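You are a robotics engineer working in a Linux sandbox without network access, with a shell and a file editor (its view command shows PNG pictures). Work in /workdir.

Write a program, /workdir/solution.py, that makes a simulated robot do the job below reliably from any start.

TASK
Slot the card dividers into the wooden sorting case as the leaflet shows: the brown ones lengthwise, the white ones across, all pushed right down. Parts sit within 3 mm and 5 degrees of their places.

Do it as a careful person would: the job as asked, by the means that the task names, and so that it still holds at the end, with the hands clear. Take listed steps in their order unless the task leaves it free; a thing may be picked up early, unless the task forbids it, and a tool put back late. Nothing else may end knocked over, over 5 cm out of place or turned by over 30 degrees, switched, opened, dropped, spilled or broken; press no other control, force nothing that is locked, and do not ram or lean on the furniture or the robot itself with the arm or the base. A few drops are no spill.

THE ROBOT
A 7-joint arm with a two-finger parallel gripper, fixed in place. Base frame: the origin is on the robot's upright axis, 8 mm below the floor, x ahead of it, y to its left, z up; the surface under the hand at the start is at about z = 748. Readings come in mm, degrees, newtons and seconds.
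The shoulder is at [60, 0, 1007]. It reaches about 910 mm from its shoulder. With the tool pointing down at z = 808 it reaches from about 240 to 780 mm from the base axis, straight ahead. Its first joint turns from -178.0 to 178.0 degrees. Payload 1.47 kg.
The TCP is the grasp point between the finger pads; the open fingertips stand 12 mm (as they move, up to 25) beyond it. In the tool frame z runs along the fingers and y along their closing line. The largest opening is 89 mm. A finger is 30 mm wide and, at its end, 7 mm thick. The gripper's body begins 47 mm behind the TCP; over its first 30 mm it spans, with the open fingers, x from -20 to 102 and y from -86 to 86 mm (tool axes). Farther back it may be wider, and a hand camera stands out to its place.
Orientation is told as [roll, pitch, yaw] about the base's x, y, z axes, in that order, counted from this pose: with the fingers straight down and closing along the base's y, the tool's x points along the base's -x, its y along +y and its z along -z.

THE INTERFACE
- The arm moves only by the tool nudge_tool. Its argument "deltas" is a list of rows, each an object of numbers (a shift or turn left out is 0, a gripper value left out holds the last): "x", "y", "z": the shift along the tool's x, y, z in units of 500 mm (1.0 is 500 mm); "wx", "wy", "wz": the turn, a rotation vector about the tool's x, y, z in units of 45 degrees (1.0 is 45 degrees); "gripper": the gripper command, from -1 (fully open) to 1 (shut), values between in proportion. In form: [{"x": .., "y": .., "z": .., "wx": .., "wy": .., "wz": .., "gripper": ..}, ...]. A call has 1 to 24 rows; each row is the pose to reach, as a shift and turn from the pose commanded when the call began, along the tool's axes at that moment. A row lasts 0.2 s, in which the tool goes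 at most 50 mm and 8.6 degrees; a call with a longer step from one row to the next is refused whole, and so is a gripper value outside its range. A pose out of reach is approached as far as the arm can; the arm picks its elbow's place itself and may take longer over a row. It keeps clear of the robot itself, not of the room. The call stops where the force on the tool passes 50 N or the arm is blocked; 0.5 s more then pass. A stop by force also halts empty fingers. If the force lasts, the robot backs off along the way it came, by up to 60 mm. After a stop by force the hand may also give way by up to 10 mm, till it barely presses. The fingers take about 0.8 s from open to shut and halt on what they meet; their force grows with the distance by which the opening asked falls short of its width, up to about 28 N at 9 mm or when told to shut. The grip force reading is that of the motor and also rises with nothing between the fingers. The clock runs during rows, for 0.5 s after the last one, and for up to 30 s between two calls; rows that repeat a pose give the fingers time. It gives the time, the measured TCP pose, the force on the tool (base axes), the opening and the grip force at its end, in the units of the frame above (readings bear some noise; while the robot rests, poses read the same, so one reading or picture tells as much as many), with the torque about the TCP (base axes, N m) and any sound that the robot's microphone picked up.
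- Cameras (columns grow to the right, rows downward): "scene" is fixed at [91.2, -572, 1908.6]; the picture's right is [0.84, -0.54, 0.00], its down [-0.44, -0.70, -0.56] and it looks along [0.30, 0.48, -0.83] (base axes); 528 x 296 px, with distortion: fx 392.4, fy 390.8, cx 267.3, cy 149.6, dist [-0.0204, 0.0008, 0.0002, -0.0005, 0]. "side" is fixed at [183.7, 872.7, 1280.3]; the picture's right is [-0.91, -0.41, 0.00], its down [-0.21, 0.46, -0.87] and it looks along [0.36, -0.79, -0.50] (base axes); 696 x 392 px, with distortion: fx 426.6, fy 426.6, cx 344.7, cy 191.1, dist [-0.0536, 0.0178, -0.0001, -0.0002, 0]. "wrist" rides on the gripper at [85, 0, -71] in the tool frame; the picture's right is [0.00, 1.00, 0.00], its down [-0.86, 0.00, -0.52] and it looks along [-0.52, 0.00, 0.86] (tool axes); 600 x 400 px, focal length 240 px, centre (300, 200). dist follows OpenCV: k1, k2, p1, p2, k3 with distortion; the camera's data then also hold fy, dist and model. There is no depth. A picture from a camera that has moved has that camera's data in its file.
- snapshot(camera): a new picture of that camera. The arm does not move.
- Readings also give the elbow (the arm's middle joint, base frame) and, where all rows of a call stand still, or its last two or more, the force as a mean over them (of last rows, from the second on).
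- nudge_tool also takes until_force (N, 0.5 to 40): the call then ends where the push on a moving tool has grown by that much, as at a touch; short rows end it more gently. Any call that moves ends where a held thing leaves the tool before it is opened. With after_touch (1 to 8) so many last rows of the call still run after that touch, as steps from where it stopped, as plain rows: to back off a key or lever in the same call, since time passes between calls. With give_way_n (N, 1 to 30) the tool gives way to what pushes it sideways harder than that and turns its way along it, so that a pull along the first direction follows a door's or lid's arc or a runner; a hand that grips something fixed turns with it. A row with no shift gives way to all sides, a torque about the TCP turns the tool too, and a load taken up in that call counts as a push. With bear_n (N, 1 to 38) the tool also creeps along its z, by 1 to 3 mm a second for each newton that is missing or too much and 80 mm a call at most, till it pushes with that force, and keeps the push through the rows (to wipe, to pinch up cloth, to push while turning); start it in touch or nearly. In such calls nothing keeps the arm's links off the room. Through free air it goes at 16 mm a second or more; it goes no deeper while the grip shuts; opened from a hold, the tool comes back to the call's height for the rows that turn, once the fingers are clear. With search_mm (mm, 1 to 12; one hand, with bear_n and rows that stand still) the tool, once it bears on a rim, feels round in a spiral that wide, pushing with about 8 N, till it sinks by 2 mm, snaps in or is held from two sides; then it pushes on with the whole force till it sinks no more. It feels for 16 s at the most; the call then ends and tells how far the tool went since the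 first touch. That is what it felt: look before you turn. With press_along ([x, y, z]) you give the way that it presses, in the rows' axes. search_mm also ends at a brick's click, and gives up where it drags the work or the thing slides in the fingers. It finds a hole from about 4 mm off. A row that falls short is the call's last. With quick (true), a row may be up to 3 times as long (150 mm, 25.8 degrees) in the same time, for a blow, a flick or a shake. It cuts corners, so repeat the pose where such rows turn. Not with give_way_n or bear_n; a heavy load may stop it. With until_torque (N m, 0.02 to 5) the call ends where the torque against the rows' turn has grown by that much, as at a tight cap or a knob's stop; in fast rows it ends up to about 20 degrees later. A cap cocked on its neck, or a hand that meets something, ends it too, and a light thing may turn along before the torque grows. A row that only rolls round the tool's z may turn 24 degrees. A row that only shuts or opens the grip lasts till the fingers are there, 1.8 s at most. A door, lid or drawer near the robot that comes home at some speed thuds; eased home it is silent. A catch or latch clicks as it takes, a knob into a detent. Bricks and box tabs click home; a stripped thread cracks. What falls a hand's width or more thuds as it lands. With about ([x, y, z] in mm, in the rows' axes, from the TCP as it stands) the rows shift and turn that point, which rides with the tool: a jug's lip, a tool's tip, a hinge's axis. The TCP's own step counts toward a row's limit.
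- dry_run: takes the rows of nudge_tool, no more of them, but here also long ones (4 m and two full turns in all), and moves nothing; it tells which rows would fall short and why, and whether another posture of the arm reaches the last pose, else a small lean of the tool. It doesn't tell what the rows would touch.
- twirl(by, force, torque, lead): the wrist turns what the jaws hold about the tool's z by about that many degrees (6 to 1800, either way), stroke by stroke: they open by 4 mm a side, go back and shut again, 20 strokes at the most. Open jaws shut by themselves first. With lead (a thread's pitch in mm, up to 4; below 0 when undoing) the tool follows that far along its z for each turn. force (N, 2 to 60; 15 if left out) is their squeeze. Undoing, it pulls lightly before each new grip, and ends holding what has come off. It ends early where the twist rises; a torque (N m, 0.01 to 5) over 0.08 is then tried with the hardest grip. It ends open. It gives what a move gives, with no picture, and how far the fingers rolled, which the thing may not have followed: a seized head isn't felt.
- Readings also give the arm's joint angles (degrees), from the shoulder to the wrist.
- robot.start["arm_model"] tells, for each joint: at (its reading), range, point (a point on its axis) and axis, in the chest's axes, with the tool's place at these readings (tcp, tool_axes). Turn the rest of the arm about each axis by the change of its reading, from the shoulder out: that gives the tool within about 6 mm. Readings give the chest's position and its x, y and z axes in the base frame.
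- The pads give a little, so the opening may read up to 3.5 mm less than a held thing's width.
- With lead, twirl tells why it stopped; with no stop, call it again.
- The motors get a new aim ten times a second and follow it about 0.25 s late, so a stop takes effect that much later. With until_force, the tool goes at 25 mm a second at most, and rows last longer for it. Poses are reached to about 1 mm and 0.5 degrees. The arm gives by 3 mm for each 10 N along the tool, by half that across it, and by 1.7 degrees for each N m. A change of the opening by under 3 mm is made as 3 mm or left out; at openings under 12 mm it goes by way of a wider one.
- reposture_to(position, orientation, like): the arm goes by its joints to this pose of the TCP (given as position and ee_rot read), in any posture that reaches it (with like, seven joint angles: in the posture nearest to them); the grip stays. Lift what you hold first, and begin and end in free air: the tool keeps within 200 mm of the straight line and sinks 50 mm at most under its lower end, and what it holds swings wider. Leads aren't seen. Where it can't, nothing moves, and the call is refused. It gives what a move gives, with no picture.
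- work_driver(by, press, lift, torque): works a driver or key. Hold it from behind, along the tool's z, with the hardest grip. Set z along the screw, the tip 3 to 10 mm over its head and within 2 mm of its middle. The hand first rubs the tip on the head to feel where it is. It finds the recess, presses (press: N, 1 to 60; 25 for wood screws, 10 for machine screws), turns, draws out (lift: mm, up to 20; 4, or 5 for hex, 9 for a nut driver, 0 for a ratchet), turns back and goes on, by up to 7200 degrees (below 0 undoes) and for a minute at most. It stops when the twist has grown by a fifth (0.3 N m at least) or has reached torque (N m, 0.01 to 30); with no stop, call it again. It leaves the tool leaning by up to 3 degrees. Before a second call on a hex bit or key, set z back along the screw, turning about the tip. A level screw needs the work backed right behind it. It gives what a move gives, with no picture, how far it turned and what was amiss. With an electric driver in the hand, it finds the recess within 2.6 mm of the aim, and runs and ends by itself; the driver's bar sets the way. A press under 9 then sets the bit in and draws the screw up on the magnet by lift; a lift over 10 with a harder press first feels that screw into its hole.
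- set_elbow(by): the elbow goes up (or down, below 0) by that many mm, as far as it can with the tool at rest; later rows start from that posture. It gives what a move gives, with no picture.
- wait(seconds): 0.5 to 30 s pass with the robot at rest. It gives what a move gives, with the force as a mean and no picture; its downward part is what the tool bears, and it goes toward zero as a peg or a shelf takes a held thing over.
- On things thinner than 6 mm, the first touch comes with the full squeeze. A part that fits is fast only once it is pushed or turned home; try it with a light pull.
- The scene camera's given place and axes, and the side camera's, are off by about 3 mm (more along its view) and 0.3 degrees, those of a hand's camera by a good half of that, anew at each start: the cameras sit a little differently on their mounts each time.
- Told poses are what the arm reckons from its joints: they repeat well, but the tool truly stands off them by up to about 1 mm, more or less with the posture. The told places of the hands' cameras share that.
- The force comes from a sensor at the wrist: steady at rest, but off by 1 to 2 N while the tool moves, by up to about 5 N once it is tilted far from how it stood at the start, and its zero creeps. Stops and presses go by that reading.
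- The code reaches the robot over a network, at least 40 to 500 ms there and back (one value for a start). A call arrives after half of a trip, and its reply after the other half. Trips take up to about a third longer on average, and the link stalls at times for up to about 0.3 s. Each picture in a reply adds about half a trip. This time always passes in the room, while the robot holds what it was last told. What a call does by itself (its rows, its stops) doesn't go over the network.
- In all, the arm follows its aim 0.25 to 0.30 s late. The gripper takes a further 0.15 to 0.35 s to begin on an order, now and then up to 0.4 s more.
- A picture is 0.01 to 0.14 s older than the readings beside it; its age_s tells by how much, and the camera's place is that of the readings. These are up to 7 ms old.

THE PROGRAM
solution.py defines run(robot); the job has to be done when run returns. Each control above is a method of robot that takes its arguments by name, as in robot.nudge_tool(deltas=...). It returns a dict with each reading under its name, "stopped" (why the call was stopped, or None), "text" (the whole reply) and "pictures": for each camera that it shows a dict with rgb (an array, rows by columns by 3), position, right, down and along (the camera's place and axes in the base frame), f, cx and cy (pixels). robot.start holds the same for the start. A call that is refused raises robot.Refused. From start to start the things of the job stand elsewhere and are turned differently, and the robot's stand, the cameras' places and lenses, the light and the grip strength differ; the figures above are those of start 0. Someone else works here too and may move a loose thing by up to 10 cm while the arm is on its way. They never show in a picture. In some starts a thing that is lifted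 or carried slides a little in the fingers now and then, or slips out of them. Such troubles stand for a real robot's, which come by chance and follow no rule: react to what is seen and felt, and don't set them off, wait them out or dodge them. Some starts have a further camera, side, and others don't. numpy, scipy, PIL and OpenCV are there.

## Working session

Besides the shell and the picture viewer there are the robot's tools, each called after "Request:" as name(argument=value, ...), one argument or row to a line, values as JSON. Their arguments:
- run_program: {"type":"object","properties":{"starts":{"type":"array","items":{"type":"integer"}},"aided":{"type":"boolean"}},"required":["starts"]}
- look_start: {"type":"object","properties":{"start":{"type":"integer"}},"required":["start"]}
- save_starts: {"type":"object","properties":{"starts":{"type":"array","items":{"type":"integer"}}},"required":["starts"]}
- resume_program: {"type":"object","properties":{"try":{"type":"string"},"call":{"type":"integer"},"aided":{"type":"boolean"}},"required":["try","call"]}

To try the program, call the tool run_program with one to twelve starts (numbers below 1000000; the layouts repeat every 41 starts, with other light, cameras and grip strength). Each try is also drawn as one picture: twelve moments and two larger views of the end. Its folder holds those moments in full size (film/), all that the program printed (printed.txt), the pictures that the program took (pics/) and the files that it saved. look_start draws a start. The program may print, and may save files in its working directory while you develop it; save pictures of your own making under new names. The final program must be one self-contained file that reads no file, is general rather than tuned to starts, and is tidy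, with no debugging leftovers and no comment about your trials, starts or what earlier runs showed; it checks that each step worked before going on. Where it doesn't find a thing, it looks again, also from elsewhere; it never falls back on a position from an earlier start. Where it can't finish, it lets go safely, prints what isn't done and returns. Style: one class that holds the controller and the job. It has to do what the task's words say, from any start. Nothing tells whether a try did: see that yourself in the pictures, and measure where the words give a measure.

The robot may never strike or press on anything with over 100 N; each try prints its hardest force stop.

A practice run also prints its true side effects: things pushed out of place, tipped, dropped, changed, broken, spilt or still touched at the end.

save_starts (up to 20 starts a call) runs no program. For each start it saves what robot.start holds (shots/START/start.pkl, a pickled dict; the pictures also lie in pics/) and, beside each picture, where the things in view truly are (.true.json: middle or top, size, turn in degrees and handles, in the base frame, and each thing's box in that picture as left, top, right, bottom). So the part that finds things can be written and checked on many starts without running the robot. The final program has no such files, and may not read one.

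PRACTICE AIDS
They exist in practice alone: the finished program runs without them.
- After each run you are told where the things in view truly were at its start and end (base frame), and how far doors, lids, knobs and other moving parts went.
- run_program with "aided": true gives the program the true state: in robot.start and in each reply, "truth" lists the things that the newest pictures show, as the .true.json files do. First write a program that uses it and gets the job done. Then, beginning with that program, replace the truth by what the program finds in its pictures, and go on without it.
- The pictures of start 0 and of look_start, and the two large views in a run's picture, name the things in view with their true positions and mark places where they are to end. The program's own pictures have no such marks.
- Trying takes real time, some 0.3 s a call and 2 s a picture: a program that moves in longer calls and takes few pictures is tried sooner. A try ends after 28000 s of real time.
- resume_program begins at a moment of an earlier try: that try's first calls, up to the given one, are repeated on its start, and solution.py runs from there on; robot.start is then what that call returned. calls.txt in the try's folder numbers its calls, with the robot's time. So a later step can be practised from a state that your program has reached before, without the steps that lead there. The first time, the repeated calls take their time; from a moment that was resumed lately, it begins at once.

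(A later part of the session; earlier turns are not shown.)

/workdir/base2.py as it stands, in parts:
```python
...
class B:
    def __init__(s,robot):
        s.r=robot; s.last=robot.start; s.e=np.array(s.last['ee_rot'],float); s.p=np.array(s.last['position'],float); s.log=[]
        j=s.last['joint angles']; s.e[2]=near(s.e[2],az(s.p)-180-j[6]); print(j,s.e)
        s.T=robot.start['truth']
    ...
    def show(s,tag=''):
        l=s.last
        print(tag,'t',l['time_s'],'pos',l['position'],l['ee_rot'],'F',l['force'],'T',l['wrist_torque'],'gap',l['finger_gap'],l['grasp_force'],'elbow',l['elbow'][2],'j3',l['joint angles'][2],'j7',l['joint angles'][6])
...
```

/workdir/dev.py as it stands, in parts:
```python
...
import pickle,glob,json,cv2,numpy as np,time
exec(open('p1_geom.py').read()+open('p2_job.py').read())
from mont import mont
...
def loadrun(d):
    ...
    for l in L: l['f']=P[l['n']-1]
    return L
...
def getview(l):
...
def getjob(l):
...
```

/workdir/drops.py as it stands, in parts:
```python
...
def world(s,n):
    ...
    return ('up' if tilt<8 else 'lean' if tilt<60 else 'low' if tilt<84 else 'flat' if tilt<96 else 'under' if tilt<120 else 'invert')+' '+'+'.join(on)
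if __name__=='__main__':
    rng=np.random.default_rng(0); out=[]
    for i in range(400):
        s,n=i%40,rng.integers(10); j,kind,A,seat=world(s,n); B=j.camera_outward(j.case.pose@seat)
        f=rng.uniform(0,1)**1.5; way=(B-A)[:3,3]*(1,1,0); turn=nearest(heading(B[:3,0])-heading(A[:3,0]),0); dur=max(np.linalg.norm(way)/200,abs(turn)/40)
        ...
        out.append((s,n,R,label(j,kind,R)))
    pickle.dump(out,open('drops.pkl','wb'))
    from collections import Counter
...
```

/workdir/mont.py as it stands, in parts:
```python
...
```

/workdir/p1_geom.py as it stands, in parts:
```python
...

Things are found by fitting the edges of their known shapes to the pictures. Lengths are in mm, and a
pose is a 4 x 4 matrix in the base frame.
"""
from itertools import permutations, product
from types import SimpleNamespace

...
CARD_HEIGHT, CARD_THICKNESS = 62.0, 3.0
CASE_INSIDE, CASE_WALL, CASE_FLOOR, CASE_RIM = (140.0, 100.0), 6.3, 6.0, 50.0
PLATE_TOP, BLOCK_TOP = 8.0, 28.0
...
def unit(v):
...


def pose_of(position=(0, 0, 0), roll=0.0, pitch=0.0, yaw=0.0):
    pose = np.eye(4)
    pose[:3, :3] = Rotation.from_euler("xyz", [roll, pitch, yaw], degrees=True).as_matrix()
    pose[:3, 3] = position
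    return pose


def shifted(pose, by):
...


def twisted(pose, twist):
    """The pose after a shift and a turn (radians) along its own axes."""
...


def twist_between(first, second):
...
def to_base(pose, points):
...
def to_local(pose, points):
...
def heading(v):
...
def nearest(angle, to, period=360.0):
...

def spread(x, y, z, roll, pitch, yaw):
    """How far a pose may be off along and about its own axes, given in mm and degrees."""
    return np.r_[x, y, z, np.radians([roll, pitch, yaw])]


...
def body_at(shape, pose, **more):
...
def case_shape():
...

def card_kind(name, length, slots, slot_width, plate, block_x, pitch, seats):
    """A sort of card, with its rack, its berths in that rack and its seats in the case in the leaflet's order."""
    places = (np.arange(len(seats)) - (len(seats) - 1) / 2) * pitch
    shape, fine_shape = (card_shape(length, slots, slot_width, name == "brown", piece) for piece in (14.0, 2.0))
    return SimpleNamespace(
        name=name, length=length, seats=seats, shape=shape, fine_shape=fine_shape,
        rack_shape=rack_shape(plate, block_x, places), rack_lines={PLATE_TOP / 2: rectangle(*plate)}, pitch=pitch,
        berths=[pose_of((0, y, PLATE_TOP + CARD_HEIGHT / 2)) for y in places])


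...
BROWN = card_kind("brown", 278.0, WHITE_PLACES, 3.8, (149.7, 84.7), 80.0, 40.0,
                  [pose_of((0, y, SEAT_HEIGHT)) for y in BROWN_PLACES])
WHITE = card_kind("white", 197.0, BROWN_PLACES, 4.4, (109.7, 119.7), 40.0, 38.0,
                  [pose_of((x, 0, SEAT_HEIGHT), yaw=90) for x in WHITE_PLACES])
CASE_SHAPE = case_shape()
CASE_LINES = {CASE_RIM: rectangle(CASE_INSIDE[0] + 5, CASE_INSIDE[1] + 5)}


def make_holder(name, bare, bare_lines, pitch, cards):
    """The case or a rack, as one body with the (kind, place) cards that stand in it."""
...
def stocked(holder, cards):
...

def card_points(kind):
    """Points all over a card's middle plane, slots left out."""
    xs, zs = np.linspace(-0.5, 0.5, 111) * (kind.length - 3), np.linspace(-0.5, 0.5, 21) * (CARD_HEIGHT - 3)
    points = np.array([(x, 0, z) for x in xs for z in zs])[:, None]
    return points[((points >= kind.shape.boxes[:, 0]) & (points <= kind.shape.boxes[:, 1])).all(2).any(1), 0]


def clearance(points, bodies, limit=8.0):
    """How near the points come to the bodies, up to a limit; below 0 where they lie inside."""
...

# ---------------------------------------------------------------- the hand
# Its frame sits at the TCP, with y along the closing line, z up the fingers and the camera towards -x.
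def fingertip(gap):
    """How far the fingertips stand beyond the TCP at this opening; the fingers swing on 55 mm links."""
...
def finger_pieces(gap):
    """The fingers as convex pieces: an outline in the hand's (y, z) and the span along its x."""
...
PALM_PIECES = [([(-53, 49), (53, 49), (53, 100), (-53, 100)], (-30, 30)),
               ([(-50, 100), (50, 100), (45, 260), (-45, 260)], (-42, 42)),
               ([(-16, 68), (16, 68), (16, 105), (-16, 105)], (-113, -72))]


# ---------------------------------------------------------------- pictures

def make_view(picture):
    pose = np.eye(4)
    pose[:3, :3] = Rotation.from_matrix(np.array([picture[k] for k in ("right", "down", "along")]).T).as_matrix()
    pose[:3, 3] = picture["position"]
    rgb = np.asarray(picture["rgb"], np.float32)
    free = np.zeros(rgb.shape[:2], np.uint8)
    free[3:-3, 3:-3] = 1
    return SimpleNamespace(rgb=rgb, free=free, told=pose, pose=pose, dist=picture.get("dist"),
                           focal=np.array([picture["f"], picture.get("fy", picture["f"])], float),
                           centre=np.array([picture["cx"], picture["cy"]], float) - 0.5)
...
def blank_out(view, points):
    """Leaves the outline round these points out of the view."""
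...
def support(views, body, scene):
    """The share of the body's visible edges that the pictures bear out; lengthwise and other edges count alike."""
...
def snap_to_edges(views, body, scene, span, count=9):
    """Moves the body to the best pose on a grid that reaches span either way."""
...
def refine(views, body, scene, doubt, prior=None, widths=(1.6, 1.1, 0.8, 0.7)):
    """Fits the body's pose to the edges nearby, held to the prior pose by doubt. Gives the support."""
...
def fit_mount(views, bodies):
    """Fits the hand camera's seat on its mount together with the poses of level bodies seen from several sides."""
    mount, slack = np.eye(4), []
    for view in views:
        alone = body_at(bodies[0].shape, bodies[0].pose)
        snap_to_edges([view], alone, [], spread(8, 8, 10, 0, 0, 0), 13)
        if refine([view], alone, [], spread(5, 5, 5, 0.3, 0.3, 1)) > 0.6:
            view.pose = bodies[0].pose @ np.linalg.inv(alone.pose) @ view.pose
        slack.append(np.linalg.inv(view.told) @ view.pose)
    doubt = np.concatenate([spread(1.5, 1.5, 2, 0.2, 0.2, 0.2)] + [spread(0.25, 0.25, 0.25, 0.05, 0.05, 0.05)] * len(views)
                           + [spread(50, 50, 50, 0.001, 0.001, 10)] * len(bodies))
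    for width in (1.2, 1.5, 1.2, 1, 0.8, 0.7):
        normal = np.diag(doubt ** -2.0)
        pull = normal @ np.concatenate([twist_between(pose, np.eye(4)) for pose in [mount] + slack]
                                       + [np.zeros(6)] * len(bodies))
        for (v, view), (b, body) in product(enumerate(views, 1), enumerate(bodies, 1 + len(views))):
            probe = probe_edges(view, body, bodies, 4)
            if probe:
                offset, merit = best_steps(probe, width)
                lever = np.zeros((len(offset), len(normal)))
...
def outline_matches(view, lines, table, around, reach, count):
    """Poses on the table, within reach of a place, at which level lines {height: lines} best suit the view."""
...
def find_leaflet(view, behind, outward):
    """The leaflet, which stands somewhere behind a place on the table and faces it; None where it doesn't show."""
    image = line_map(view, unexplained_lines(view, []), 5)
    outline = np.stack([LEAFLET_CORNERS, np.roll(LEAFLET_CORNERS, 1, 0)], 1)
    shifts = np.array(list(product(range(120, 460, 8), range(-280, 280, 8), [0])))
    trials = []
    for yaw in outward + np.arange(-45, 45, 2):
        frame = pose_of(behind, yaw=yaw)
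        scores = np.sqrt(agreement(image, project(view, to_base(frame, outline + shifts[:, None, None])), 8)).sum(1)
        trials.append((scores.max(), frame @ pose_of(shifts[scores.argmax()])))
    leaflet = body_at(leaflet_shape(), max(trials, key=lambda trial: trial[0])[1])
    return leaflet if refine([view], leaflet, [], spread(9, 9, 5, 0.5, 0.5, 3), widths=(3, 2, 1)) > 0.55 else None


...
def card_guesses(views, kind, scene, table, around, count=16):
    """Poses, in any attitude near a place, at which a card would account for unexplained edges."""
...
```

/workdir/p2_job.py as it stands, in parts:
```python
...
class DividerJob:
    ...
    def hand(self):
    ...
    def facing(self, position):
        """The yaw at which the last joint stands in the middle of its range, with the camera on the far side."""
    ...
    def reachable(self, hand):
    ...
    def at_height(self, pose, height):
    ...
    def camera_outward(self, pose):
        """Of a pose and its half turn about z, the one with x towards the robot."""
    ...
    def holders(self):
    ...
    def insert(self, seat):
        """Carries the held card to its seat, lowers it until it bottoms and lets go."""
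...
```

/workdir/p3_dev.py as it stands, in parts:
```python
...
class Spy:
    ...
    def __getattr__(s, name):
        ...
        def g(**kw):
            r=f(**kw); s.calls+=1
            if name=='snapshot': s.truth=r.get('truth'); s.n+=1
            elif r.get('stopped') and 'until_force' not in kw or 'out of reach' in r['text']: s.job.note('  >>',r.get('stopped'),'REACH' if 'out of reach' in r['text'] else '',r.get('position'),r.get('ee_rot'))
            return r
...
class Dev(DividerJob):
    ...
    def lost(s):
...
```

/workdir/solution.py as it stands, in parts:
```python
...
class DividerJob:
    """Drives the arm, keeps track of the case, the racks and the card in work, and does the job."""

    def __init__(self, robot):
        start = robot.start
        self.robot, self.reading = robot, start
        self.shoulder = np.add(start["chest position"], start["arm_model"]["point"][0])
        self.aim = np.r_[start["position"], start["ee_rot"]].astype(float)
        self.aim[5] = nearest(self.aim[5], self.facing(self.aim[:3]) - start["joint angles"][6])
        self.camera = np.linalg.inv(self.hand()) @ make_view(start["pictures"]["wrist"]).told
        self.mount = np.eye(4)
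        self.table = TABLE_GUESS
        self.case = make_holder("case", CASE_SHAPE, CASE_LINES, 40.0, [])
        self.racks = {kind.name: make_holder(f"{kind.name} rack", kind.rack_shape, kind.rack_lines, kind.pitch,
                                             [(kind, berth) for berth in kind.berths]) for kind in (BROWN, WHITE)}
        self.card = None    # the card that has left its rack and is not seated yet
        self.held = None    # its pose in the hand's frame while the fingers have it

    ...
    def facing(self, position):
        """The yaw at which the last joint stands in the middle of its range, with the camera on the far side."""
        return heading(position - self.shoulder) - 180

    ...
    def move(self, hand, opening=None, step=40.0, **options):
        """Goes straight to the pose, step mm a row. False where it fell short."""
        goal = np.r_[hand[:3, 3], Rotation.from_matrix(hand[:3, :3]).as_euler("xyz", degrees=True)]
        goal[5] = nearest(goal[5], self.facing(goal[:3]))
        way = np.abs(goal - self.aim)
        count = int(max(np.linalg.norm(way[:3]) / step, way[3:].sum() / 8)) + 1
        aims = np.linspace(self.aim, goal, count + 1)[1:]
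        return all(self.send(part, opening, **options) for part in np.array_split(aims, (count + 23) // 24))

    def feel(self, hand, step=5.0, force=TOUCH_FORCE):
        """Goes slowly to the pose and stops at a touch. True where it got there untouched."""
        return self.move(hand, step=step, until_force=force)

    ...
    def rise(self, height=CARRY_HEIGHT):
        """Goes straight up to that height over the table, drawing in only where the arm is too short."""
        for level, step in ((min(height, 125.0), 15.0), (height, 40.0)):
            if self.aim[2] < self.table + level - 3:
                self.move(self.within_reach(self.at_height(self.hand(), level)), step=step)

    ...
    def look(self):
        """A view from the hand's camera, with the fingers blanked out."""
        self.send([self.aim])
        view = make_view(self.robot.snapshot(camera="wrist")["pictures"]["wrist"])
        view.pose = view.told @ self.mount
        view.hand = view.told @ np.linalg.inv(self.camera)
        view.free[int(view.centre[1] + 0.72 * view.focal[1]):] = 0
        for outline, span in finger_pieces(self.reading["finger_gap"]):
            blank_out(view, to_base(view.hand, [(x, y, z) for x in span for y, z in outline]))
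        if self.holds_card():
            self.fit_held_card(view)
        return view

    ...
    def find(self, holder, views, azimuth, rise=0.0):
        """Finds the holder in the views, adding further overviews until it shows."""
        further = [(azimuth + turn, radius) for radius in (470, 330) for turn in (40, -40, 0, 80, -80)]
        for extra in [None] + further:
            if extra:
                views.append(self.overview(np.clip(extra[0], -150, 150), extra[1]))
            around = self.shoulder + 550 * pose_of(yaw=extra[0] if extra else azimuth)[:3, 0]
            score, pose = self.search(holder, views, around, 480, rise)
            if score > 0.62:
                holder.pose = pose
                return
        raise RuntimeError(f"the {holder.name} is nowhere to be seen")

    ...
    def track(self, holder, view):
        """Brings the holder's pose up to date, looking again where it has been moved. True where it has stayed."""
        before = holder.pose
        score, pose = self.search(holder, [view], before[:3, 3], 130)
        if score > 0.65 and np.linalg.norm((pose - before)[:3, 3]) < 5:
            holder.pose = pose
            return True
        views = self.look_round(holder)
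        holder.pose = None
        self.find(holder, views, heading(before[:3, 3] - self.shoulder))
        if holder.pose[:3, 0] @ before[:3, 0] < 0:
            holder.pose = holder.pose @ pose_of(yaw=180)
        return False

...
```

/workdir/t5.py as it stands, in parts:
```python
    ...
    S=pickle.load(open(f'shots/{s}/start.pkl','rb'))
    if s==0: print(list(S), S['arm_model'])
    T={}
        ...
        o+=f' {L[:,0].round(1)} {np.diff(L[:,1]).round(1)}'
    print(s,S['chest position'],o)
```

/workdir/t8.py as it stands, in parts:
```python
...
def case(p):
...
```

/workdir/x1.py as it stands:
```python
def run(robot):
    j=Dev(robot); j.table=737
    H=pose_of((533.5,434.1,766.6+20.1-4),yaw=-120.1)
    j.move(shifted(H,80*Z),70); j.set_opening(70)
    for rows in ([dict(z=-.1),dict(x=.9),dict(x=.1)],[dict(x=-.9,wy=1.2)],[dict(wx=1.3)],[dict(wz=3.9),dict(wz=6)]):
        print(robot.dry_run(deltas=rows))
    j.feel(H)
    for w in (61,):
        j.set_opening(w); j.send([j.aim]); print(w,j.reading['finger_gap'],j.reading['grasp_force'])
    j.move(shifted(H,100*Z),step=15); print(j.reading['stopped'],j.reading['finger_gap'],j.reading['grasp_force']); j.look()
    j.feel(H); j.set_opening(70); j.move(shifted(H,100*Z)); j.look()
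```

```bash
cd /workdir && cat > t9.py <<'E'
from drops import *
from functools import cache
@cache
def hand_points(gap):
    points=[]
    for outline,(x0,x1) in finger_pieces(gap)+PALM_PIECES:
        rim=np.concatenate([np.linspace(a,b,int(np.hypot(*np.subtract(b,a))/4)+1,endpoint=False) for a,b in zip(outline,outline[1:]+outline[:1])])
        points+=[np.insert(rim,0,x,axis=1) for x in np.linspace(x0,x1,(x1-x0)//4+1)]
    return np.concatenate(points)
def room(j,hand,gap,more=()):
    p=to_base(hand,hand_points(gap)); r=min(8,p[:,2].min()-j.table)
    return r if r<0 else clearance(p,j.holders()+[j.leaflet]+list(more),r)
def usable(j,H):
    f=j.facing(H[:3,3]); return j.reachable(j.at_height(H,150)) and j.reachable(H) and abs(nearest(heading(H[:3,0]),f)-f)<150
def grips(j,kind,R,overlaps=(22,14,8,5),margin=2.5,clear=1.5):
    half=kind.length/2-16; cp=card_points(kind)
    for overlap in overlaps:
      for C in (j.camera_outward(R),j.camera_outward(R)@pose_of(yaw=180)):
        lean=np.degrees(np.arctan2(C[2,1],C[2,2]))
        for tip in (0,10,20,30,40,48,55):
          if abs(abs(lean)-tip)>60 or tip>abs(lean)+10: continue
          gap=max(12,int(overlap*np.tan(np.radians(tip))+3/np.cos(np.radians(tip))+2*margin+1))
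          cards=[C@pose_of((0,0,-31),roll=-np.sign(lean)*t)@pose_of((0,0,31)) for t in (0,tip/2,tip)]
          if tip and min(clearance(to_base(c,cp),j.holders()) for c in cards[1:])<-.5: continue
          for pitch in (0,20,-20):
            for o in sorted(np.arange(-(half//10),half//10+1)*10,key=abs):
              H=cards[2]@pose_of((o,0,31-overlap),pitch=pitch)@pose_of((0,0,fingertip(gap)))
              anc=[to_base(c,(o,0,31-overlap/2/np.cos(np.radians(t)))) for c,t in zip(cards,(tip,tip/2,0))]
              way=[shifted(H,a-anc[2]) for a in anc]
              if not usable(j,way[0]): continue
              way=[way[0]@pose_of((0,0,z)) for z in (0,overlap/2,overlap+8)]+way[1:]
              if all(room(j,h,gap)>clear for h in way): yield overlap,tip,round(abs(lean)-tip),pitch,o
def edge(j,kind,R,gap=68):
    half=kind.length/2-16
    for o in sorted(np.arange(-(half//10),half//10+1)*10,key=abs):
        H=j.camera_outward(R@pose_of((o,0,0),roll=-90*np.sign(R[2,1])))@pose_of((0,0,fingertip(gap)))
        if H[2,2]>.6 and usable(j,H) and room(j,H,gap)>1: return o
if __name__=='__main__':
    from collections import defaultdict,Counter
    D=pickle.load(open('drops.pkl','rb')); k=int(sys.argv[1]); out=[]
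    for i,(s,n,R,lab) in list(enumerate(D))[k::2]:
        j,kind,A,seat=world(s,n); t0=time.time()
        g=next(grips(j,kind,R),None); out.append((i,lab,g,edge(j,kind,R),time.time()-t0))
    pickle.dump(out,open(f'cov{k}.pkl','wb'))
E
(python3 t9.py 0 & python3 t9.py 1; wait); cat > cov.py <<'E'
import pickle,numpy as np
from collections import Counter
o=sum([pickle.load(open(f'cov{k}.pkl','rb')) for k in (0,1)],[])
f=lambda r:(str(r[2][0]) if r[2] else 'E' if r[3] is not None else 'NONE')
print(Counter(map(f,o)),np.percentile([r[4] for r in o],[50,90,100]))
for lab,c in Counter(r[1] for r in o).most_common():
    C=Counter(f(r) for r in o if r[1]==lab)
    if c>5 or 'NONE' in C: print(lab,dict(C))
E
python3 cov.py
```

```text
Counter({'22': 225, 'NONE': 63, '14': 54, 'E': 45, '8': 11, '5': 2}) [0.09020042 0.75460517 4.21538329]
lean rack {'22': 71}
flat rack {'14': 36, 'E': 6, '22': 4, 'NONE': 1, '8': 1}
flat casecards {'14': 14, 'E': 18, '22': 9, '8': 1, '5': 1}
lean table+case+rack {'22': 14, 'NONE': 7, '14': 1, '8': 1}
flat case {'22': 15, 'E': 3, 'NONE': 2, '14': 1}
under table+rack {'NONE': 14, '8': 1, 'E': 5, '22': 1}
lean table+case {'22': 4, '8': 2, 'NONE': 5}
flat table {'NONE': 9, 'E': 2}
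up casecards {'22': 10}
flat table+rack {'NONE': 5, 'E': 4, '22': 1}
low case+casecards {'22': 10}
up rack {'22': 9}
low table+case {'22': 7, '14': 1}
lean case+rack {'22': 5, 'NONE': 2, '5': 1}
low case+casecards+rack {'22': 8}
low case {'22': 7}
flat table+case+rack {'NONE': 6, 'E': 1}
up table+case {'8': 2, '22': 3, '14': 1}
lean case {'22': 6}
under table+case+rack {'NONE': 5}
invert table+rack {'NONE': 4}
flat table+case {'NONE': 1, '22': 1}
invert table+case+rack {'NONE': 1}
invert case+casecards {'NONE': 1}
```

```bash
cd /workdir && cat > t7.py <<'E'
from drops import *
def ex(j,hand):
    w=hand[:3,3]+247*hand[:3,2]-j.shoulder; a=w@hand[:3,2]
    return np.hypot(a,np.linalg.norm(w-a*hand[:3,2])-76)-648.9
R=[]
for s in range(40):
    j,kind,A,seat=world(s,0)
    r=[s]
    for K in (BROWN,WHITE):
        r+=[max(ex(j,j.at_height(j.camera_outward(j.case.pose@p),h)) for p in K.seats) for h in (113,150)]
        r+=[max(ex(j,j.at_height(j.camera_outward(j.racks[K.name].pose@p),h)) for p in K.berths) for h in (113,)]
    r+=[min(np.linalg.norm((j.case.pose@p)[:2,3]-j.shoulder[:2]) for p in WHITE.seats),j.shoulder[2]-j.table]
    R.append(r)
R=np.array(R).round().astype(int)
for c in range(1,9): k=np.argsort(-R[:,c]) if c!=7 else np.argsort(R[:,c]); print(c,[(int(R[i,0]),int(R[i,c])) for i in k[:6]],R[:,c].min())
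E
python3 t7.py
```

```text
1 [(18, -32), (3, -55), (31, -82), (26, -91), (7, -101), (5, -101)] -297
2 [(18, -25), (3, -48), (31, -75), (26, -84), (5, -93), (36, -93)] -285
3 [(7, 71), (3, 59), (18, 55), (16, 45), (35, 36), (33, 33)] -154
4 [(7, -11), (5, -12), (18, -33), (32, -37), (16, -43), (34, -44)] -296
5 [(7, -4), (5, -5), (18, -26), (32, -30), (16, -36), (34, -37)] -284
6 [(31, -22), (32, -26), (7, -36), (38, -43), (34, -47), (5, -59)] -290
7 [(10, 296), (20, 324), (23, 326), (25, 339), (0, 368), (22, 369)] 296
8 [(11, 275), (9, 275), (24, 273), (39, 272), (6, 271), (14, 270)] 258
```

```bash
cd /workdir && cp p2_job.py p2_old.py && cp p1_geom.py p1_old.py && python3 - <<'E'
s=open('p1_geom.py').read()
s=s.replace("from itertools import permutations, product\n","from functools import cache\nfrom itertools import chain, permutations, product\n")
a=s.index("def card_points(kind):"); b=s.index("# ---------------------------------------------------------------- the hand")
s=s[:a]+'''def clearances(points, bodies, limit=8.0):
    """How near each point comes to the bodies, up to a limit; below 0 where it lies inside."""
    room = np.full(len(points), limit)
    for body in bodies:
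        local, (low, high) = to_local(body.pose, points), body.shape.boxes.transpose(1, 0, 2)
        close = np.flatnonzero(((local > low.min(0) - limit) & (local < high.max(0) + limit)).all(1))
        if len(close):
            local = local[close, None]
            near = ((low < local.max(0) + limit) & (high > local.min(0) - limit)).all(1)
            gaps = np.maximum(low[near] - local, local - high[near]).max(2)
            room[close] = np.minimum(room[close], gaps.min(1, initial=limit))
    return room


def inside_hull(points, spot):
    """How far the spot lies inside the outline round the points, seen from above."""
    if len(points) < 3:
        return -np.inf
    return cv2.pointPolygonTest(cv2.convexHull(np.float32(points[:, :2])), spot[:2].tolist(), True)


'''+s[b:]
s=s.replace('''def card_kind(name,''','''def card_points(shape):
    """Points all over a card's middle plane, slots left out."""
    low, high = shape.boxes.transpose(1, 0, 2)
    end, _, top = high.max(0) - CARD_THICKNESS / 2
    points = np.array(list(product(np.linspace(-end, end, 111), [0], np.linspace(-top, top, 21))))[:, None]
    return points[((points >= low) & (points <= high)).all(2).any(1), 0]


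def card_kind(name,''')
s=s.replace("shape=shape, fine_shape=fine_shape,\n","shape=shape, fine_shape=fine_shape, points=card_points(shape),\n")
s=s.replace('''CASE_SHAPE = case_shape()
''','''CASE_SHAPE = case_shape()
TABLE_SHAPE = SimpleNamespace(boxes=np.array([[(-2000.0, -2000, -500), (2000, 2000, 0)]]))
''')
s=s.replace("(45, 260), (-45, 260)","(45, 300), (-45, 300)")
s=s.replace('''(-113, -72))]
''','''(-113, -72))]


@cache
def hand_points(gap):
    """Points all over the hand at this opening, too close together for a card to pass between them."""
    points = []
    for outline, (front, back) in finger_pieces(gap) + PALM_PIECES:
        spacing = 4 if min(z for _, z in outline) < 100 else 10
        rim = np.concatenate([np.linspace(a, b, int(np.linalg.norm(b - a) / spacing) + 1, endpoint=False)
                              for a, b in zip(np.array(outline), np.roll(outline, -1, 0))])
        points += [np.insert(rim, 0, x, axis=1) for x in np.linspace(front, back, (back - front) // spacing + 1)]
    return np.concatenate(points)
''')
s=s.replace('''    doubt = np.concatenate([spread(1.5, 1.5, 2, 0.2, 0.2, 0.2)] + [spread(0.25, 0.25, 0.25, 0.05, 0.05, 0.05)] * len(views)
                           + [spread''','''    doubt = np.concatenate([spread(1.5, 1.5, 2, 0.2, 0.2, 0.2)]
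                           + [spread(0.25, 0.25, 0.25, 0.05, 0.05, 0.05)] * len(views)
                           + [spread''')
open('p1_geom.py','w').write(s)
E
cat > p2_job.py <<'E'


# ---------------------------------------------------------------- the job

TABLE_GUESS = 742.0
FULL_OPENING, NARROW_OPENING = 89.0, 14.0
REACH = 641.0   # from the shoulder to the wrist's middle, a little short of full stretch
HOVER_HEIGHT, CARRY_HEIGHT, OVERVIEW_HEIGHT = 135.0, 170.0, 330.0   # of the TCP over the table
GRIP_DEPTHS = (50.0, 22.0, 14.0, 8.0, 5.0)  # how far the fingers reach over a card's top edge, the safest first
TOUCH_FORCE, PRESS_FORCE, SLIDE_FORCE = 4.5, 10.0, 3.0


class DividerJob:
    """Drives the arm, keeps track of the case, the racks and the card in work, and does the job."""

    def __init__(self, robot):
        start = robot.start
        self.robot, self.reading = robot, start
        self.shoulder = np.add(start["chest position"], start["arm_model"]["point"][0])
        self.aim = np.r_[start["position"], start["ee_rot"]].astype(float)
        self.aim[5] = nearest(self.aim[5], self.facing(self.aim[:3]) - start["joint angles"][6])
        self.camera = np.linalg.inv(self.hand()) @ make_view(start["pictures"]["wrist"]).told
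        self.mount = np.eye(4)
        self.table = TABLE_GUESS
        self.case = make_holder("case", CASE_SHAPE, CASE_LINES, 40.0, [])
        self.racks = {kind.name: make_holder(f"{kind.name} rack", kind.rack_shape, kind.rack_lines, kind.pitch,
                                             [(kind, berth) for berth in kind.berths]) for kind in (BROWN, WHITE)}
        self.bystanders = []
        self.card = None    # the card in work, with its kind and its seat
        self.held = None    # its pose in the hand's frame while the fingers have it by its faces

    # ------------------------------------------------------------ reach and room

    def hand(self):
        return pose_of(self.aim[:3], *self.aim[3:])

    def facing(self, position):
        """The yaw at which the last joint stands in the middle of its range, with the camera on the far side."""
        return heading(position - self.shoulder) - 180

    def stretch(self, hand):
        """How far the wrist's middle is from the shoulder with the hand at this pose."""
        to_wrist = hand[:3, 3] + 247 * hand[:3, 2] - self.shoulder
        along = to_wrist @ hand[:3, 2]
        return np.hypot(along, np.linalg.norm(to_wrist - along * hand[:3, 2]) - 76)

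    def reachable(self, hand, limit=REACH):
        """Whether the hand can get to this pose and straight up from it."""
        turn = nearest(heading(hand[:3, 0]) - self.facing(hand[:3, 3]), 0)
        return abs(turn) < 150 and max(self.stretch(hand), self.stretch(self.at_height(hand, HOVER_HEIGHT))) < limit

    def within_reach(self, hand):
        """The pose, drawn in towards the robot as far as the arm's length and the leaflet ask."""
        inward = unit((self.shoulder - hand[:3, 3]) * (1, 1, 0))
        poses = (shifted(hand, inward * by) for by in range(0, 600, 2))
        return next((pose for pose in poses if self.stretch(pose) < REACH
                     and clearances(to_base(pose, hand_points(45)), self.bystanders).min() > 7), hand)

    def at_height(self, pose, height):
        return shifted(pose, (self.table + height - pose[2, 3]) * Z)

    def both_ways(self, pose):
        """A pose and its half turn about its z; first the one with x towards the robot."""
        return sorted((pose, pose @ pose_of(yaw=180)), key=lambda way: way[:2, 0] @ (way[:3, 3] - self.shoulder)[:2])

    def holders(self):
        return [holder for holder in (self.case, *self.racks.values()) if holder.pose is not None]

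    def obstacles(self):
        return [body_at(TABLE_SHAPE, pose_of(self.table * Z))] + self.holders() + self.bystanders

    def has_room(self, hands, gap, *more):
        """Whether the hand, at each of these poses, keeps clear of everything on the table."""
        return all(clearances(points, [body]).min() > 1.2
                   for points in (to_base(hand, hand_points(gap)) for hand in hands)
                   for body in (*self.obstacles(), *more))

    def card_clearances(self, pose):
        return clearances(to_base(pose, self.card.kind.points), self.obstacles())

    # ------------------------------------------------------------ moving

    def aim_of(self, hand):
        aim = np.r_[hand[:3, 3], Rotation.from_matrix(hand[:3, :3]).as_euler("xyz", degrees=True)]
        aim[5] = nearest(aim[5], self.facing(aim[:3]))
        return aim

    def rows(self, aims):
        units = np.outer((500, np.pi / 4), (-1, 1, -1)).ravel()
        twists = [twist_between(self.hand(), pose_of(aim[:3], *aim[3:])) / units for aim in aims]
        return [dict(zip(("x", "y", "z", "wx", "wy", "wz"), twist.tolist())) for twist in twists]

    def send(self, aims, opening=None, **options):
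        """Runs one call through these aims, and notes where a held card gets lost. False where it ended early."""
        grip = {} if opening is None else {"gripper": float(1 - 2 * opening / FULL_OPENING)}
        self.reading = self.robot.nudge_tool(deltas=[row | grip for row in self.rows(aims)], **options)
        measured = np.r_[self.reading["position"], nearest(np.array(self.reading["ee_rot"]), aims[len(aims) // 2][3:])]
        done = not self.reading["stopped"] and "out of reach" not in self.reading["text"]
        trust = 1.0 if not done or "bear_n" in options else 0.5 * (np.linalg.norm(self.reading["force"]) < 1.5)
        self.aim = aims[-1] + trust * (measured - aims[-1])
        if self.held is not None:
            self.card.pose = self.hand() @ self.held
            if self.reading["finger_gap"] < 1.2:
                self.held = None
        return done

    def move(self, hand, opening=None, step=40.0, **options):
        """Goes straight to the pose, step mm a row. False where it fell short."""
        goal = self.aim_of(hand)
        way = np.abs(goal - self.aim)
        count = int(max(np.linalg.norm(way[:3]) / step, way[3:].sum() / 8)) + 1
        aims = np.linspace(self.aim, goal, count + 1)[1:]
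        return all(self.send(part, opening, **options) for part in np.array_split(aims, (count + 21) // 22))

    def feel(self, hand, step=5.0, force=TOUCH_FORCE):
        """Goes slowly to the pose and stops at a touch. True where it got there untouched."""
        return self.move(hand, step=step, until_force=force)

    def set_opening(self, opening):
        self.send([self.aim], opening)

    def rise(self, height=CARRY_HEIGHT):
        """Goes straight up to that height over the table, drawing in only where the arm is too short."""
        for level, step in ((min(height, HOVER_HEIGHT), 15.0), (height, 40.0)):
            if self.aim[2] < self.table + level - 3:
                self.move(self.within_reach(self.at_height(self.hand(), level)), step=step)

    def hover(self, hand, height=CARRY_HEIGHT, opening=None):
        """Goes up, and then over to the place above this pose."""
        self.rise(height)
        self.move(self.within_reach(self.at_height(hand, height)), opening)

    def touch(self, spot, force):
        """Presses the shut fingertips down at a pose. Gives how far above it they met something."""
        hand = shifted(spot, fingertip(0) * Z)
        self.hover(hand, HOVER_HEIGHT, 0)
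        self.set_opening(0)
        if self.feel(shifted(hand, 12 * Z)) or force > TOUCH_FORCE:
            self.feel(shifted(hand, -7 * Z), 3.0, force)
        return self.aim[2] - hand[2, 3]

    # ------------------------------------------------------------ seeing

    def scene(self, but=None):
        loose = [self.card] if self.card and self.card.located else []
        return [body for body in self.holders() + loose if body is not but]

    def look(self):
        """A view from the hand's camera, with the fingers blanked out."""
        self.send([self.aim])
        view = make_view(self.robot.snapshot(camera="wrist")["pictures"]["wrist"])
        view.pose = view.told @ self.mount
        view.hand = view.told @ np.linalg.inv(self.camera)
        view.free[int(view.centre[1] + 0.72 * view.focal[1]):] = 0
        for outline, span in finger_pieces(self.reading["finger_gap"]):
            blank_out(view, to_base(view.hand, [(x, y, z) for x in span for y, z in outline]))
        if self.held is not None:
            self.fit_held_card(view)
        return view

    def overview(self, azimuth, radius):
        place = self.shoulder + radius * pose_of(yaw=azimuth)[:3, 0]
        self.hover(pose_of(place, pitch=25, yaw=azimuth - 180), OVERVIEW_HEIGHT)
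        return self.look()

    def look_round(self, pose):
        """Three views from over a pose, a quarter turn apart, with the fingers straight down."""
        views = []
        middle = nearest(heading(pose[:3, 0]), self.facing(pose[:3, 3]), 90)
        for turn in sorted((-90, 0, 90), reverse=bool(self.aim[5] > middle)):
            hand = pose_of(pose[:3, 3], yaw=middle + turn) @ pose_of(15 * X)
            self.hover(hand, CARRY_HEIGHT + abs(turn) / 3, FULL_OPENING if self.held is None else None)
            views.append(self.look())
        return views

    def search(self, holder, views, around, reach, rise=0.0):
        """The support and the pose that suit the holder best near a place; rise is the doubt in its height."""
        others = self.scene(but=holder)

        def fitted(pose, seen_in, span):
            trial = body_at(holder.shape, pose)
            if any(np.linalg.norm((pose - other.pose)[:2, 3]) < 170 for other in self.holders() if other is not holder):
                return 0.0, pose
            snap_to_edges(seen_in, trial, others, spread(span, span, rise, 0, 0, span / 3), 7 if rise else 9)
            refine(seen_in, trial, others, spread(3, 3, rise + 0.05, 0.01, 0.01, 1), widths=(1.4, 0.9, 0.7))
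            return support(views, trial, others), trial.pose

        trials = [fitted(pose, [view], 7) for view in views
                  for pose in outline_matches(view, holder.lines, self.table, around, reach, 4)]
        if holder.pose is not None:
            score, pose = fitted(holder.pose, views, 4)
            trials.append((score + 0.03, pose))
        best = best_of(trials)
        for _ in range(4 if len(views) > 1 and best[0] else 0):
            steps = [fitted(best[1] @ pose_of(holder.pitch * way), views, 3) for way in (0 * X, X, -X, Y, -Y)]
            best = best_of(steps)
            if best is steps[0]:
                break
        return best

    def find(self, holder, views, azimuth, rise=0.0):
        """Finds the holder in the views, adding further overviews until it shows."""
        further = [(azimuth + turn, radius) for radius in (470, 330) for turn in (0, 40, -40, 80, -80)]
        for extra in [None] + further:
            if extra:
                views.append(self.overview(np.clip(extra[0], -150, 150), extra[1]))
            around = self.shoulder + 550 * pose_of(yaw=extra[0] if extra else azimuth)[:3, 0]
            score, pose = self.search(holder, views, around, 480, rise)
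            if score > 0.62:
                holder.pose = pose
                return
        raise RuntimeError(f"the {holder.name} is nowhere to be seen")

    def survey(self):
        """Finds the case, the racks and the leaflet, the table's height and the true seat of the hand's camera."""
        scene = make_view(self.robot.start["pictures"]["scene"])
        eye, sight = scene.pose[:3, 3], scene.pose[:3, 2]
        azimuth = heading(eye + sight * (self.table - eye[2]) / sight[2] - self.shoulder)
        views = [self.overview(azimuth + turn, 500) for turn in (-20, 20, 0)]
        self.find(self.case, views, azimuth, rise=16)
        self.table = self.case.pose[2, 3]
        views += self.look_round(self.case.pose)
        self.case.pose = self.search(self.case, views[-3:], self.case.pose[:3, 3], 130, rise=6)[1]
        self.mount = fit_mount(views, [self.case])
        self.table = self.case.pose[2, 3]
        for rack in self.racks.values():
            self.find(rack, views, azimuth)
        self.mount = fit_mount(views, self.holders())
        self.table = self.case.pose[2, 3]
        self.sound_floor()
        row = heading((self.racks["brown"].pose - self.racks["white"].pose)[:3, 3])
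        self.bystanders = find_leaflet(scene, self.case.pose[:3, 3], nearest(row + 90, azimuth, 180))

    def sound_floor(self):
        """Touches the case's floor, to bring heights as they are seen into line with heights as they are felt."""
        error = self.touch(self.both_ways(shifted(self.case.pose, CASE_FLOOR * Z))[0], TOUCH_FORCE)
        if abs(error) < 5:
            self.table += error
            self.mount = np.linalg.inv(self.camera) @ shifted(self.camera @ self.mount, error * Z)
        for holder in self.holders():
            holder.pose = self.at_height(holder.pose, 0)

    def track(self, holder, view):
        """Brings the holder's pose up to date, looking again where it has been moved. True where it has stayed."""
        before = holder.pose
        score, pose = self.search(holder, [view], before[:3, 3], 130)
        if score > 0.65 and np.linalg.norm((pose - before)[:3, 3]) < 5:
            holder.pose = same_way_round(pose, before)
            return True
        self.find(holder, self.look_round(before), heading(before[:3, 3] - self.shoulder))
        holder.pose = same_way_round(holder.pose, before)
        return np.linalg.norm((holder.pose - before)[:3, 3]) < 2

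    def fit_held_card(self, view):
        """Reads from its top edge how far the card has slid and tipped in the fingers, then blanks it out."""
        def fitted(slide):
            trial = body_at(self.card.kind.fine_shape, shifted(view.hand @ self.held, -slide * Z))
            snap_to_edges([view], trial, [], spread(0, 1, 5, 0, 0, 0), 11)
            snap_to_edges([view], trial, [], spread(3, 0, 0, 0, 0, 0), 25)
            return refine([view], trial, [], spread(1.5, 0.5, 5, 0.1, 2, 0.3)) - 0.001 * slide, trial.pose

        score, pose = best_of(map(fitted, (0, 7, 16, 27, 40)))
        change = twist_between(view.hand @ self.held, pose)
        if score > 0.6:
            self.held = twisted(self.held, change * (np.abs(change) > spread(2, np.inf, 2.5, np.inf, 1.5, np.inf)))
        top = [(x, y, CARD_HEIGHT / 2) for x in np.linspace(-0.5, 0.5, 60) * self.card.kind.length for y in (-2, 2)]
        blank_out(view, to_base(view.hand @ self.held, top))

    def search_card(self, views, around):
        """The support and the pose, in any attitude, that suit the loose card best near a place."""
        kind, scene = self.card.kind, self.holders()

        def fitted(pose):
            trial = body_at(kind.shape, pose)
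            snap_to_edges(views, trial, scene, spread(2, 3, 3, 4, 1, 1), 3)
            score = refine(views, trial, scene, spread(5, 5, 5, 5, 3, 3), widths=(2.5, 1.8, 1.3, 1, 0.8, 0.7))
            return score - min(0.15 * max(abs(self.card_clearances(trial.pose).min() - 1) - 1.5, 0), 0.3), trial.pose

        free = [holder.pose @ place for holder, places in ((self.case, kind.seats), (self.racks[kind.name], kind.berths))
                for place in places if all(place is not taken for _, taken in holder.cards)]
        best = best_of(map(fitted, card_guesses(views, kind, scene, self.table, around) + free))
        nudges = [pose_of(by * way) for way, sizes in ((X, (0, 6, -6, 40, -40)), (Y, (3, -3)), (Z, (4, -4)))
                  for by in sizes] + [pose_of(roll=roll) for roll in (12, -12, 180)]
        for _ in range(2):
            best = best_of([best] + [fitted(best[1] @ nudge) for nudge in nudges])
        return best

    def find_card(self):
        """Looks for the loose card from several sides, first where it was last known to be."""
        card, rack = self.card, self.racks[self.card.kind.name]
        card.located = False
        between = shifted(rack.pose, (self.case.pose - rack.pose)[:3, 3] / 2)
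        spots = [card.pose, between, self.case.pose, rack.pose]
        spots += [spot @ pose_of(by * X) for spot in spots[1:] for by in (-130, 130)]
        for _ in range(12):
            spot = spots.pop(0)
            views = self.look_round(spot)
            for holder in (self.case, rack):
                score, pose = self.search(holder, views, holder.pose[:3, 3], 130)
                if score > 0.65:
                    holder.pose = same_way_round(pose, holder.pose)
            score, pose = self.search_card(views, spot[:3, 3])
            if score > 0.5 and np.linalg.norm((pose - spot)[:2, 3]) > 45:
                spots.insert(0, pose)
            elif score > 0.58:
                card.pose, card.located = pose, True
                return
            spots.append(spot)
        raise RuntimeError(f"a {card.kind.name} divider fell and is nowhere to be seen")

    def card_is_in_seat(self):
        """Whether the loose card stands in its slots, though perhaps not right down."""
        seat = self.case.pose @ self.card.seat
        return (np.abs(twist_between(seat, same_way_round(self.card.pose, seat))) < spread(3, 3, 28, 10, 10, 3)).all()

    # ------------------------------------------------------------ planning
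    # A plan holds an opening and the way, a list of poses, along which the hand feels in from above.

    def face_grips(self, pose, depths=GRIP_DEPTHS):
        """Plans to take a card at this pose by its faces at the top edge, the safest first.

        Where it lies too flat for the hand, the lower finger first tips it up on its bottom edge.
        """
        half, kind = CARD_HEIGHT / 2, self.card.kind
        for depth, tip, card in product(depths, (0, 12, 25, 35, 45, 55), self.both_ways(pose)):
            lean = np.degrees(np.arctan2(card[2, 1], card[2, 2]))
            if not -6 <= abs(lean) - tip <= 58 or tip and depth > 25:
                continue
            stages = [card @ pose_of(-half * Z, roll=-np.sign(lean) * angle) @ pose_of(half * Z)
                      for angle in (0, tip / 2, tip)]
            if tip and min(self.card_clearances(stage).min() for stage in stages[1:]) < -1:
                continue
            slants = np.cos(np.radians([tip, tip / 2, 0]))
            gap = max(NARROW_OPENING, round(depth * np.tan(np.radians(tip)) + CARD_THICKNESS / slants[0] + 6))
            middles = [to_base(stage, (half - depth / 2 / slant) * Z) for stage, slant in zip(stages, slants)]
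            for offset, tilt in product(kind.offsets, (0, 12, 25, -20)):
                grip = pose_of((offset, 0, half - depth), pitch=tilt) @ pose_of(fingertip(gap) * Z)
                way = [shifted(stages[2] @ grip, middle - middles[2]) for middle in middles[:3 if tip else 1]]
                entry = way[0] @ pose_of((depth + 8) * Z)
                approach = [way[0], way[0] @ pose_of(depth / 2 * Z), entry, shifted(entry, 15 * Z)]
                if (self.reachable(way[-1]) and self.reachable(entry)
                        and self.has_room(approach, gap, body_at(kind.shape, pose)) and self.has_room(way[1:], gap)):
                    seated = self.hand_at_seat(np.linalg.inv(grip))
                    if self.reaches_seat(seated) and self.has_room([shifted(seated, 26 * (depth < 25) * Z)], 14):
                        yield SimpleNamespace(gap=gap, way=[entry] + way, after=stages[2], action=self.grip_faces)

    def edge_holds(self, pose):
        """Plans to lift a card that lies about flat, with no room under it, lightly by its long edges."""
        gap = CARD_HEIGHT + 6
        for offset in self.card.kind.offsets:
            for spot in self.both_ways(pose @ pose_of(offset * X, roll=-90 * np.sign(pose[2, 1]))):
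                hand = spot @ pose_of((fingertip(gap) + 1.5) * Z)
                if hand[2, 2] > 0.6 and self.reachable(hand) and self.has_room([hand], gap):
                    yield SimpleNamespace(gap=gap, way=[hand @ pose_of(8 * Z)], action=self.lay_on_case)

    def slides(self):
        """Plans to slide the loose card along what it rests on, the shortest first.

        The fingertips press on the middle of a card that lies flat, and push at the end of one that leans.
        """
        pose, kind = self.card.pose, self.card.kind
        flat = abs(pose[2, 1]) > 0.95
        ground = np.concatenate([to_base(holder.pose, holder.bare.middle) for holder in self.holders()])
        least = min(self.card_clearances(pose).min(), 0) - 0.5
        for distance, turn in product((15, 30, 45, 60, 80, 100, 125, 150), range(0, 360, 90 if flat else 180)):
            frame = pose_of(pose[:3, 3], yaw=heading(pose[:3, 0]) + turn)
            steps = np.outer(np.linspace(distance, 0, distance // 5 + 1), frame[:3, 0])
            after = shifted(pose, steps[0])
            resting = to_base(after, kind.points)[self.card_clearances(after) < 3.5]
            if (min(inside_hull(ground, after[:3, 3]), inside_hull(resting, after[:3, 3])) < 3
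                    or any(self.card_clearances(shifted(pose, step)).min() < least for step in steps)):
                continue
            for side, yaw in product((0, 8, -8), (90, -90, 0, 180) if flat else (90, -90)):
                spot = (0, side, 8) if flat else (-kind.length / 2 - 20, side, -4)
                hand = frame @ pose_of(spot + fingertip(0) * Z, yaw=yaw)
                hands = [shifted(hand, step) for step in steps]
                if all(map(self.reachable, hands)) and self.has_room(hands, 0):
                    yield SimpleNamespace(gap=0, way=[hand], after=after, pressing=flat, action=self.slide)
                    break

    def plans(self):
        """All plans for the loose card: a grip on its faces, else a step that leads towards one."""
        pose = self.card.pose
        yield from self.face_grips(pose, GRIP_DEPTHS[:-1])
        slides = list(self.slides())
        yield from (plan for plan in slides if any(self.face_grips(plan.after, [14])))
        yield from self.face_grips(pose, GRIP_DEPTHS[-1:])
        yield from self.edge_holds(pose)
        yield from (plan for plan in slides if any(self.edge_holds(plan.after)))
        yield from reversed(slides)

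    def reaches_seat(self, hand):
        plain = self.at_height(self.case.pose @ self.card.seat, HOVER_HEIGHT)
        return self.reachable(hand, max(REACH, self.stretch(plain) + 2))

    def hand_at_seat(self, held):
        """The hand's pose with a card, held like this, in its seat."""
        hands = [seat @ np.linalg.inv(held) for seat in self.both_ways(self.case.pose @ self.card.seat)]
        return next(filter(self.reaches_seat, hands), hands[0])
E
python3 - <<'E'
s=open('/workdir/p1_geom.py').read()
s=s.replace('''def spread(x,''','''def same_way_round(pose, other):
    """The pose, or its half turn about its z, whichever lies nearer to the other."""
    return pose if pose[:3, 0] @ other[:3, 0] >= 0 else pose @ pose_of(yaw=180)


def best_of(trials):
    """The (score, pose) trial with the highest score."""
    return max(trials, key=lambda trial: trial[0], default=(0.0, None))


def spread(x,''')
s=s.replace('''"""The leaflet, which stands somewhere behind a place on the table and faces it; None where it doesn't show."""''','''"""A list with the leaflet, which stands somewhere behind a place on the table; empty where it doesn't show."""''')
s=s.replace("max(trials, key=lambda trial: trial[0])[1])\n    return leaflet if","best_of(trials)[1])\n    return [leaflet] if").replace("widths=(3, 2, 1)) > 0.55 else None","widths=(3, 2, 1)) > 0.55 else []")
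s=s.replace('''        berths=[pose_of((0, y, PLATE_TOP + CARD_HEIGHT / 2)) for y in places])''','''        berths=[pose_of((0, y, PLATE_TOP + CARD_HEIGHT / 2)) for y in places],
        offsets=sorted((x for x in range(-150, 150, 10) if abs(x) < length / 2 - 15), key=abs))''')
open('/workdir/p1_geom.py','w').write(s)
E
cat > t9.py <<'E'
from drops import *
for n in ('grip_faces','lay_on_case','slide'):
    if not hasattr(DividerJob,n):
        exec(f'def {n}(s): pass'); setattr(DividerJob,n,eval(n))
def setup(s,n,R):
    j,kind,A,seat=world(s,n); j.bystanders=[j.leaflet]; j.card=body_at(kind.shape,A if R is None else R,kind=kind,seat=seat,located=True); return j
if __name__=='__main__':
    D=pickle.load(open('drops.pkl','rb')); k=int(sys.argv[1]); out=[]
    for i,(s,n,R,lab) in list(enumerate(D))[k::2]:
        j=setup(s,n,R); t0=time.time(); p=next(j.plans(),None); t=time.time()-t0
        r='NONE' if not p else p.action.__name__[:4]
        if r=='slid': r+='G' if any(j.face_grips(p.after,[14])) else 'E' if any(j.edge_holds(p.after)) else 'NONE'
        out.append((i,lab,r,t))
    pickle.dump(out,open(f'cov{k}.pkl','wb'))
E
cat > cov.py <<'E'
import pickle,numpy as np
from collections import Counter
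o=sum([pickle.load(open(f'cov{k}.pkl','rb')) for k in (0,1)],[])
print(Counter(r[2] for r in o),np.percentile([r[3] for r in o],[50,90,100]))
for lab,c in Counter(r[1] for r in o).most_common():
    C=Counter(r[2] for r in o if r[1]==lab)
    if c-C['grip']>1 or 'NONE' in str(C): print(lab,dict(C),[r[0] for r in o if r[1]==lab and 'NONE' in r[2]][:4])
E
(python3 t9.py 0 & python3 t9.py 1; wait); python3 cov.py
```

```text
Traceback (most recent call last):
  File "/workdir/t9.py", line 10, in <module>
    j=setup(s,n,R); t0=time.time(); p=next(j.plans(),None); t=time.time()-t0
  File "/workdir/t9.py", line 6, in setup
    j,kind,A,seat=world(s,n); j.bystanders=[j.leaflet]; j.card=body_at(kind.shape,A if R is None else R,kind=kind,seat=seat,located=True); return j
                  ~~~~~^^^^^
  File "/workdir/drops.py", line 15, in world
    if k==n: return j,kind,j.camera_outward(rack.pose@berth),seat
                           ^^^^^^^^^^^^^^^^
AttributeError: 'DividerJob' object has no attribute 'camera_outward'
Traceback (most recent call last):
  File "/workdir/t9.py", line 10, in <module>
    j=setup(s,n,R); t0=time.time(); p=next(j.plans(),None); t=time.time()-t0
  File "/workdir/t9.py", line 6, in setup
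    j,kind,A,seat=world(s,n); j.bystanders=[j.leaflet]; j.card=body_at(kind.shape,A if R is None else R,kind=kind,seat=seat,located=True); return j
                  ~~~~~^^^^^
  File "/workdir/drops.py", line 15, in world
    if k==n: return j,kind,j.camera_outward(rack.pose@berth),seat
                           ^^^^^^^^^^^^^^^^
AttributeError: 'DividerJob' object has no attribute 'camera_outward'
Traceback (most recent call last):
  File "/workdir/cov.py", line 4, in <module>
    print(Counter(r[2] for r in o),np.percentile([r[3] for r in o],[50,90,100]))
                                   ~~~~~~~~~~~~~^^^^^^^^^^^^^^^^^^^^^^^^^^^^^^^
TypeError: '<' not supported between instances of 'float' and 'NoneType'
```

```bash
cd /workdir && sed -i 's/j.camera_outward(rack.pose@berth)/j.both_ways(rack.pose@berth)[0]/; s/j.camera_outward(j.case.pose@seat)/j.both_ways(j.case.pose@seat)[0]/' drops.py && time (python3 t9.py 0 2>&1 | tail -3 & python3 t9.py 1 2>/dev/null; wait); python3 cov.py 2>&1 | tail -30
```

```text
Counter({'grip': 284, 'slidG': 38, 'lay_': 29, 'slidE': 29, 'slidNONE': 18, 'NONE': 2}) [0.20023847 1.80155699 8.49921298]
flat rack {'grip': 40, 'slidG': 7, 'slidE': 1} []
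flat casecards {'grip': 24, 'lay_': 4, 'slidG': 15} []
lean table+case+rack {'grip': 16, 'slidG': 5, 'NONE': 1, 'slidNONE': 1} [192, 57]
flat case {'grip': 14, 'slidG': 3, 'lay_': 2, 'NONE': 1, 'slidE': 1} [172]
under table+rack {'slidE': 5, 'lay_': 9, 'slidNONE': 6, 'grip': 1} [380, 137, 201, 205]
lean table+case {'grip': 6, 'slidG': 5} []
flat table {'slidE': 9, 'slidNONE': 1, 'lay_': 1} [45]
flat table+rack {'slidE': 3, 'lay_': 4, 'grip': 1, 'slidNONE': 2} [207, 247]
lean case+rack {'grip': 5, 'slidG': 3} []
flat table+case+rack {'slidNONE': 1, 'lay_': 1, 'slidE': 5} [94]
under table+case+rack {'slidNONE': 2, 'slidE': 3} [18, 75]
invert table+rack {'slidNONE': 4} [168, 392, 17, 359]
invert table+case+rack {'slidNONE': 1} [340]
real	2m6.250s
user	4m4.097s
sys	0m0.883s
```

```bash
cd /workdir && cat > t7.py <<'E'
from dev import *
R={'brown':[], 'white':[]}
for d in sorted(glob.glob('runs/01[01]_*')):
    for l in loadrun(d):
        if l['tag']!='fill': continue
        j=getjob(l); v=getview(l); kind,seat=j.case.cards[-1]
        j.case.pose=j.search(j.case,[v],j.case.pose[:3,3],130)[1]
        full=body_at(j.case.shape,j.case.pose)
        stocked(j.case,j.case.cards[:-1]); k=[i for i,p in enumerate(kind.seats) if np.allclose(p,seat)][0]
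        f=lambda p,sc: refine([v],body_at(kind.shape,j.case.pose@p),[sc],spread(.7,.5,.3,1,.1,.2))
        R[kind.name].append((f(seat,j.case), f(kind.seats[k+1],full) if k+1<len(kind.seats) else np.nan, f(shifted(seat,6*Z),j.case)))
for k,r in R.items(): print(k,np.nanpercentile(r,[0,5,50,95,100],axis=0).T)
E
python3 t7.py
```

```text
brown [[0.68 0.77 0.85 0.9  0.91]
 [0.09 0.12 0.17 0.23 0.25]
 [0.48 0.5  0.56 0.63 0.64]]
white [[0.63 0.72 0.86 0.94 0.95]
 [0.16 0.17 0.21 0.29 0.33]
 [0.47 0.56 0.68 0.74 0.75]]
```

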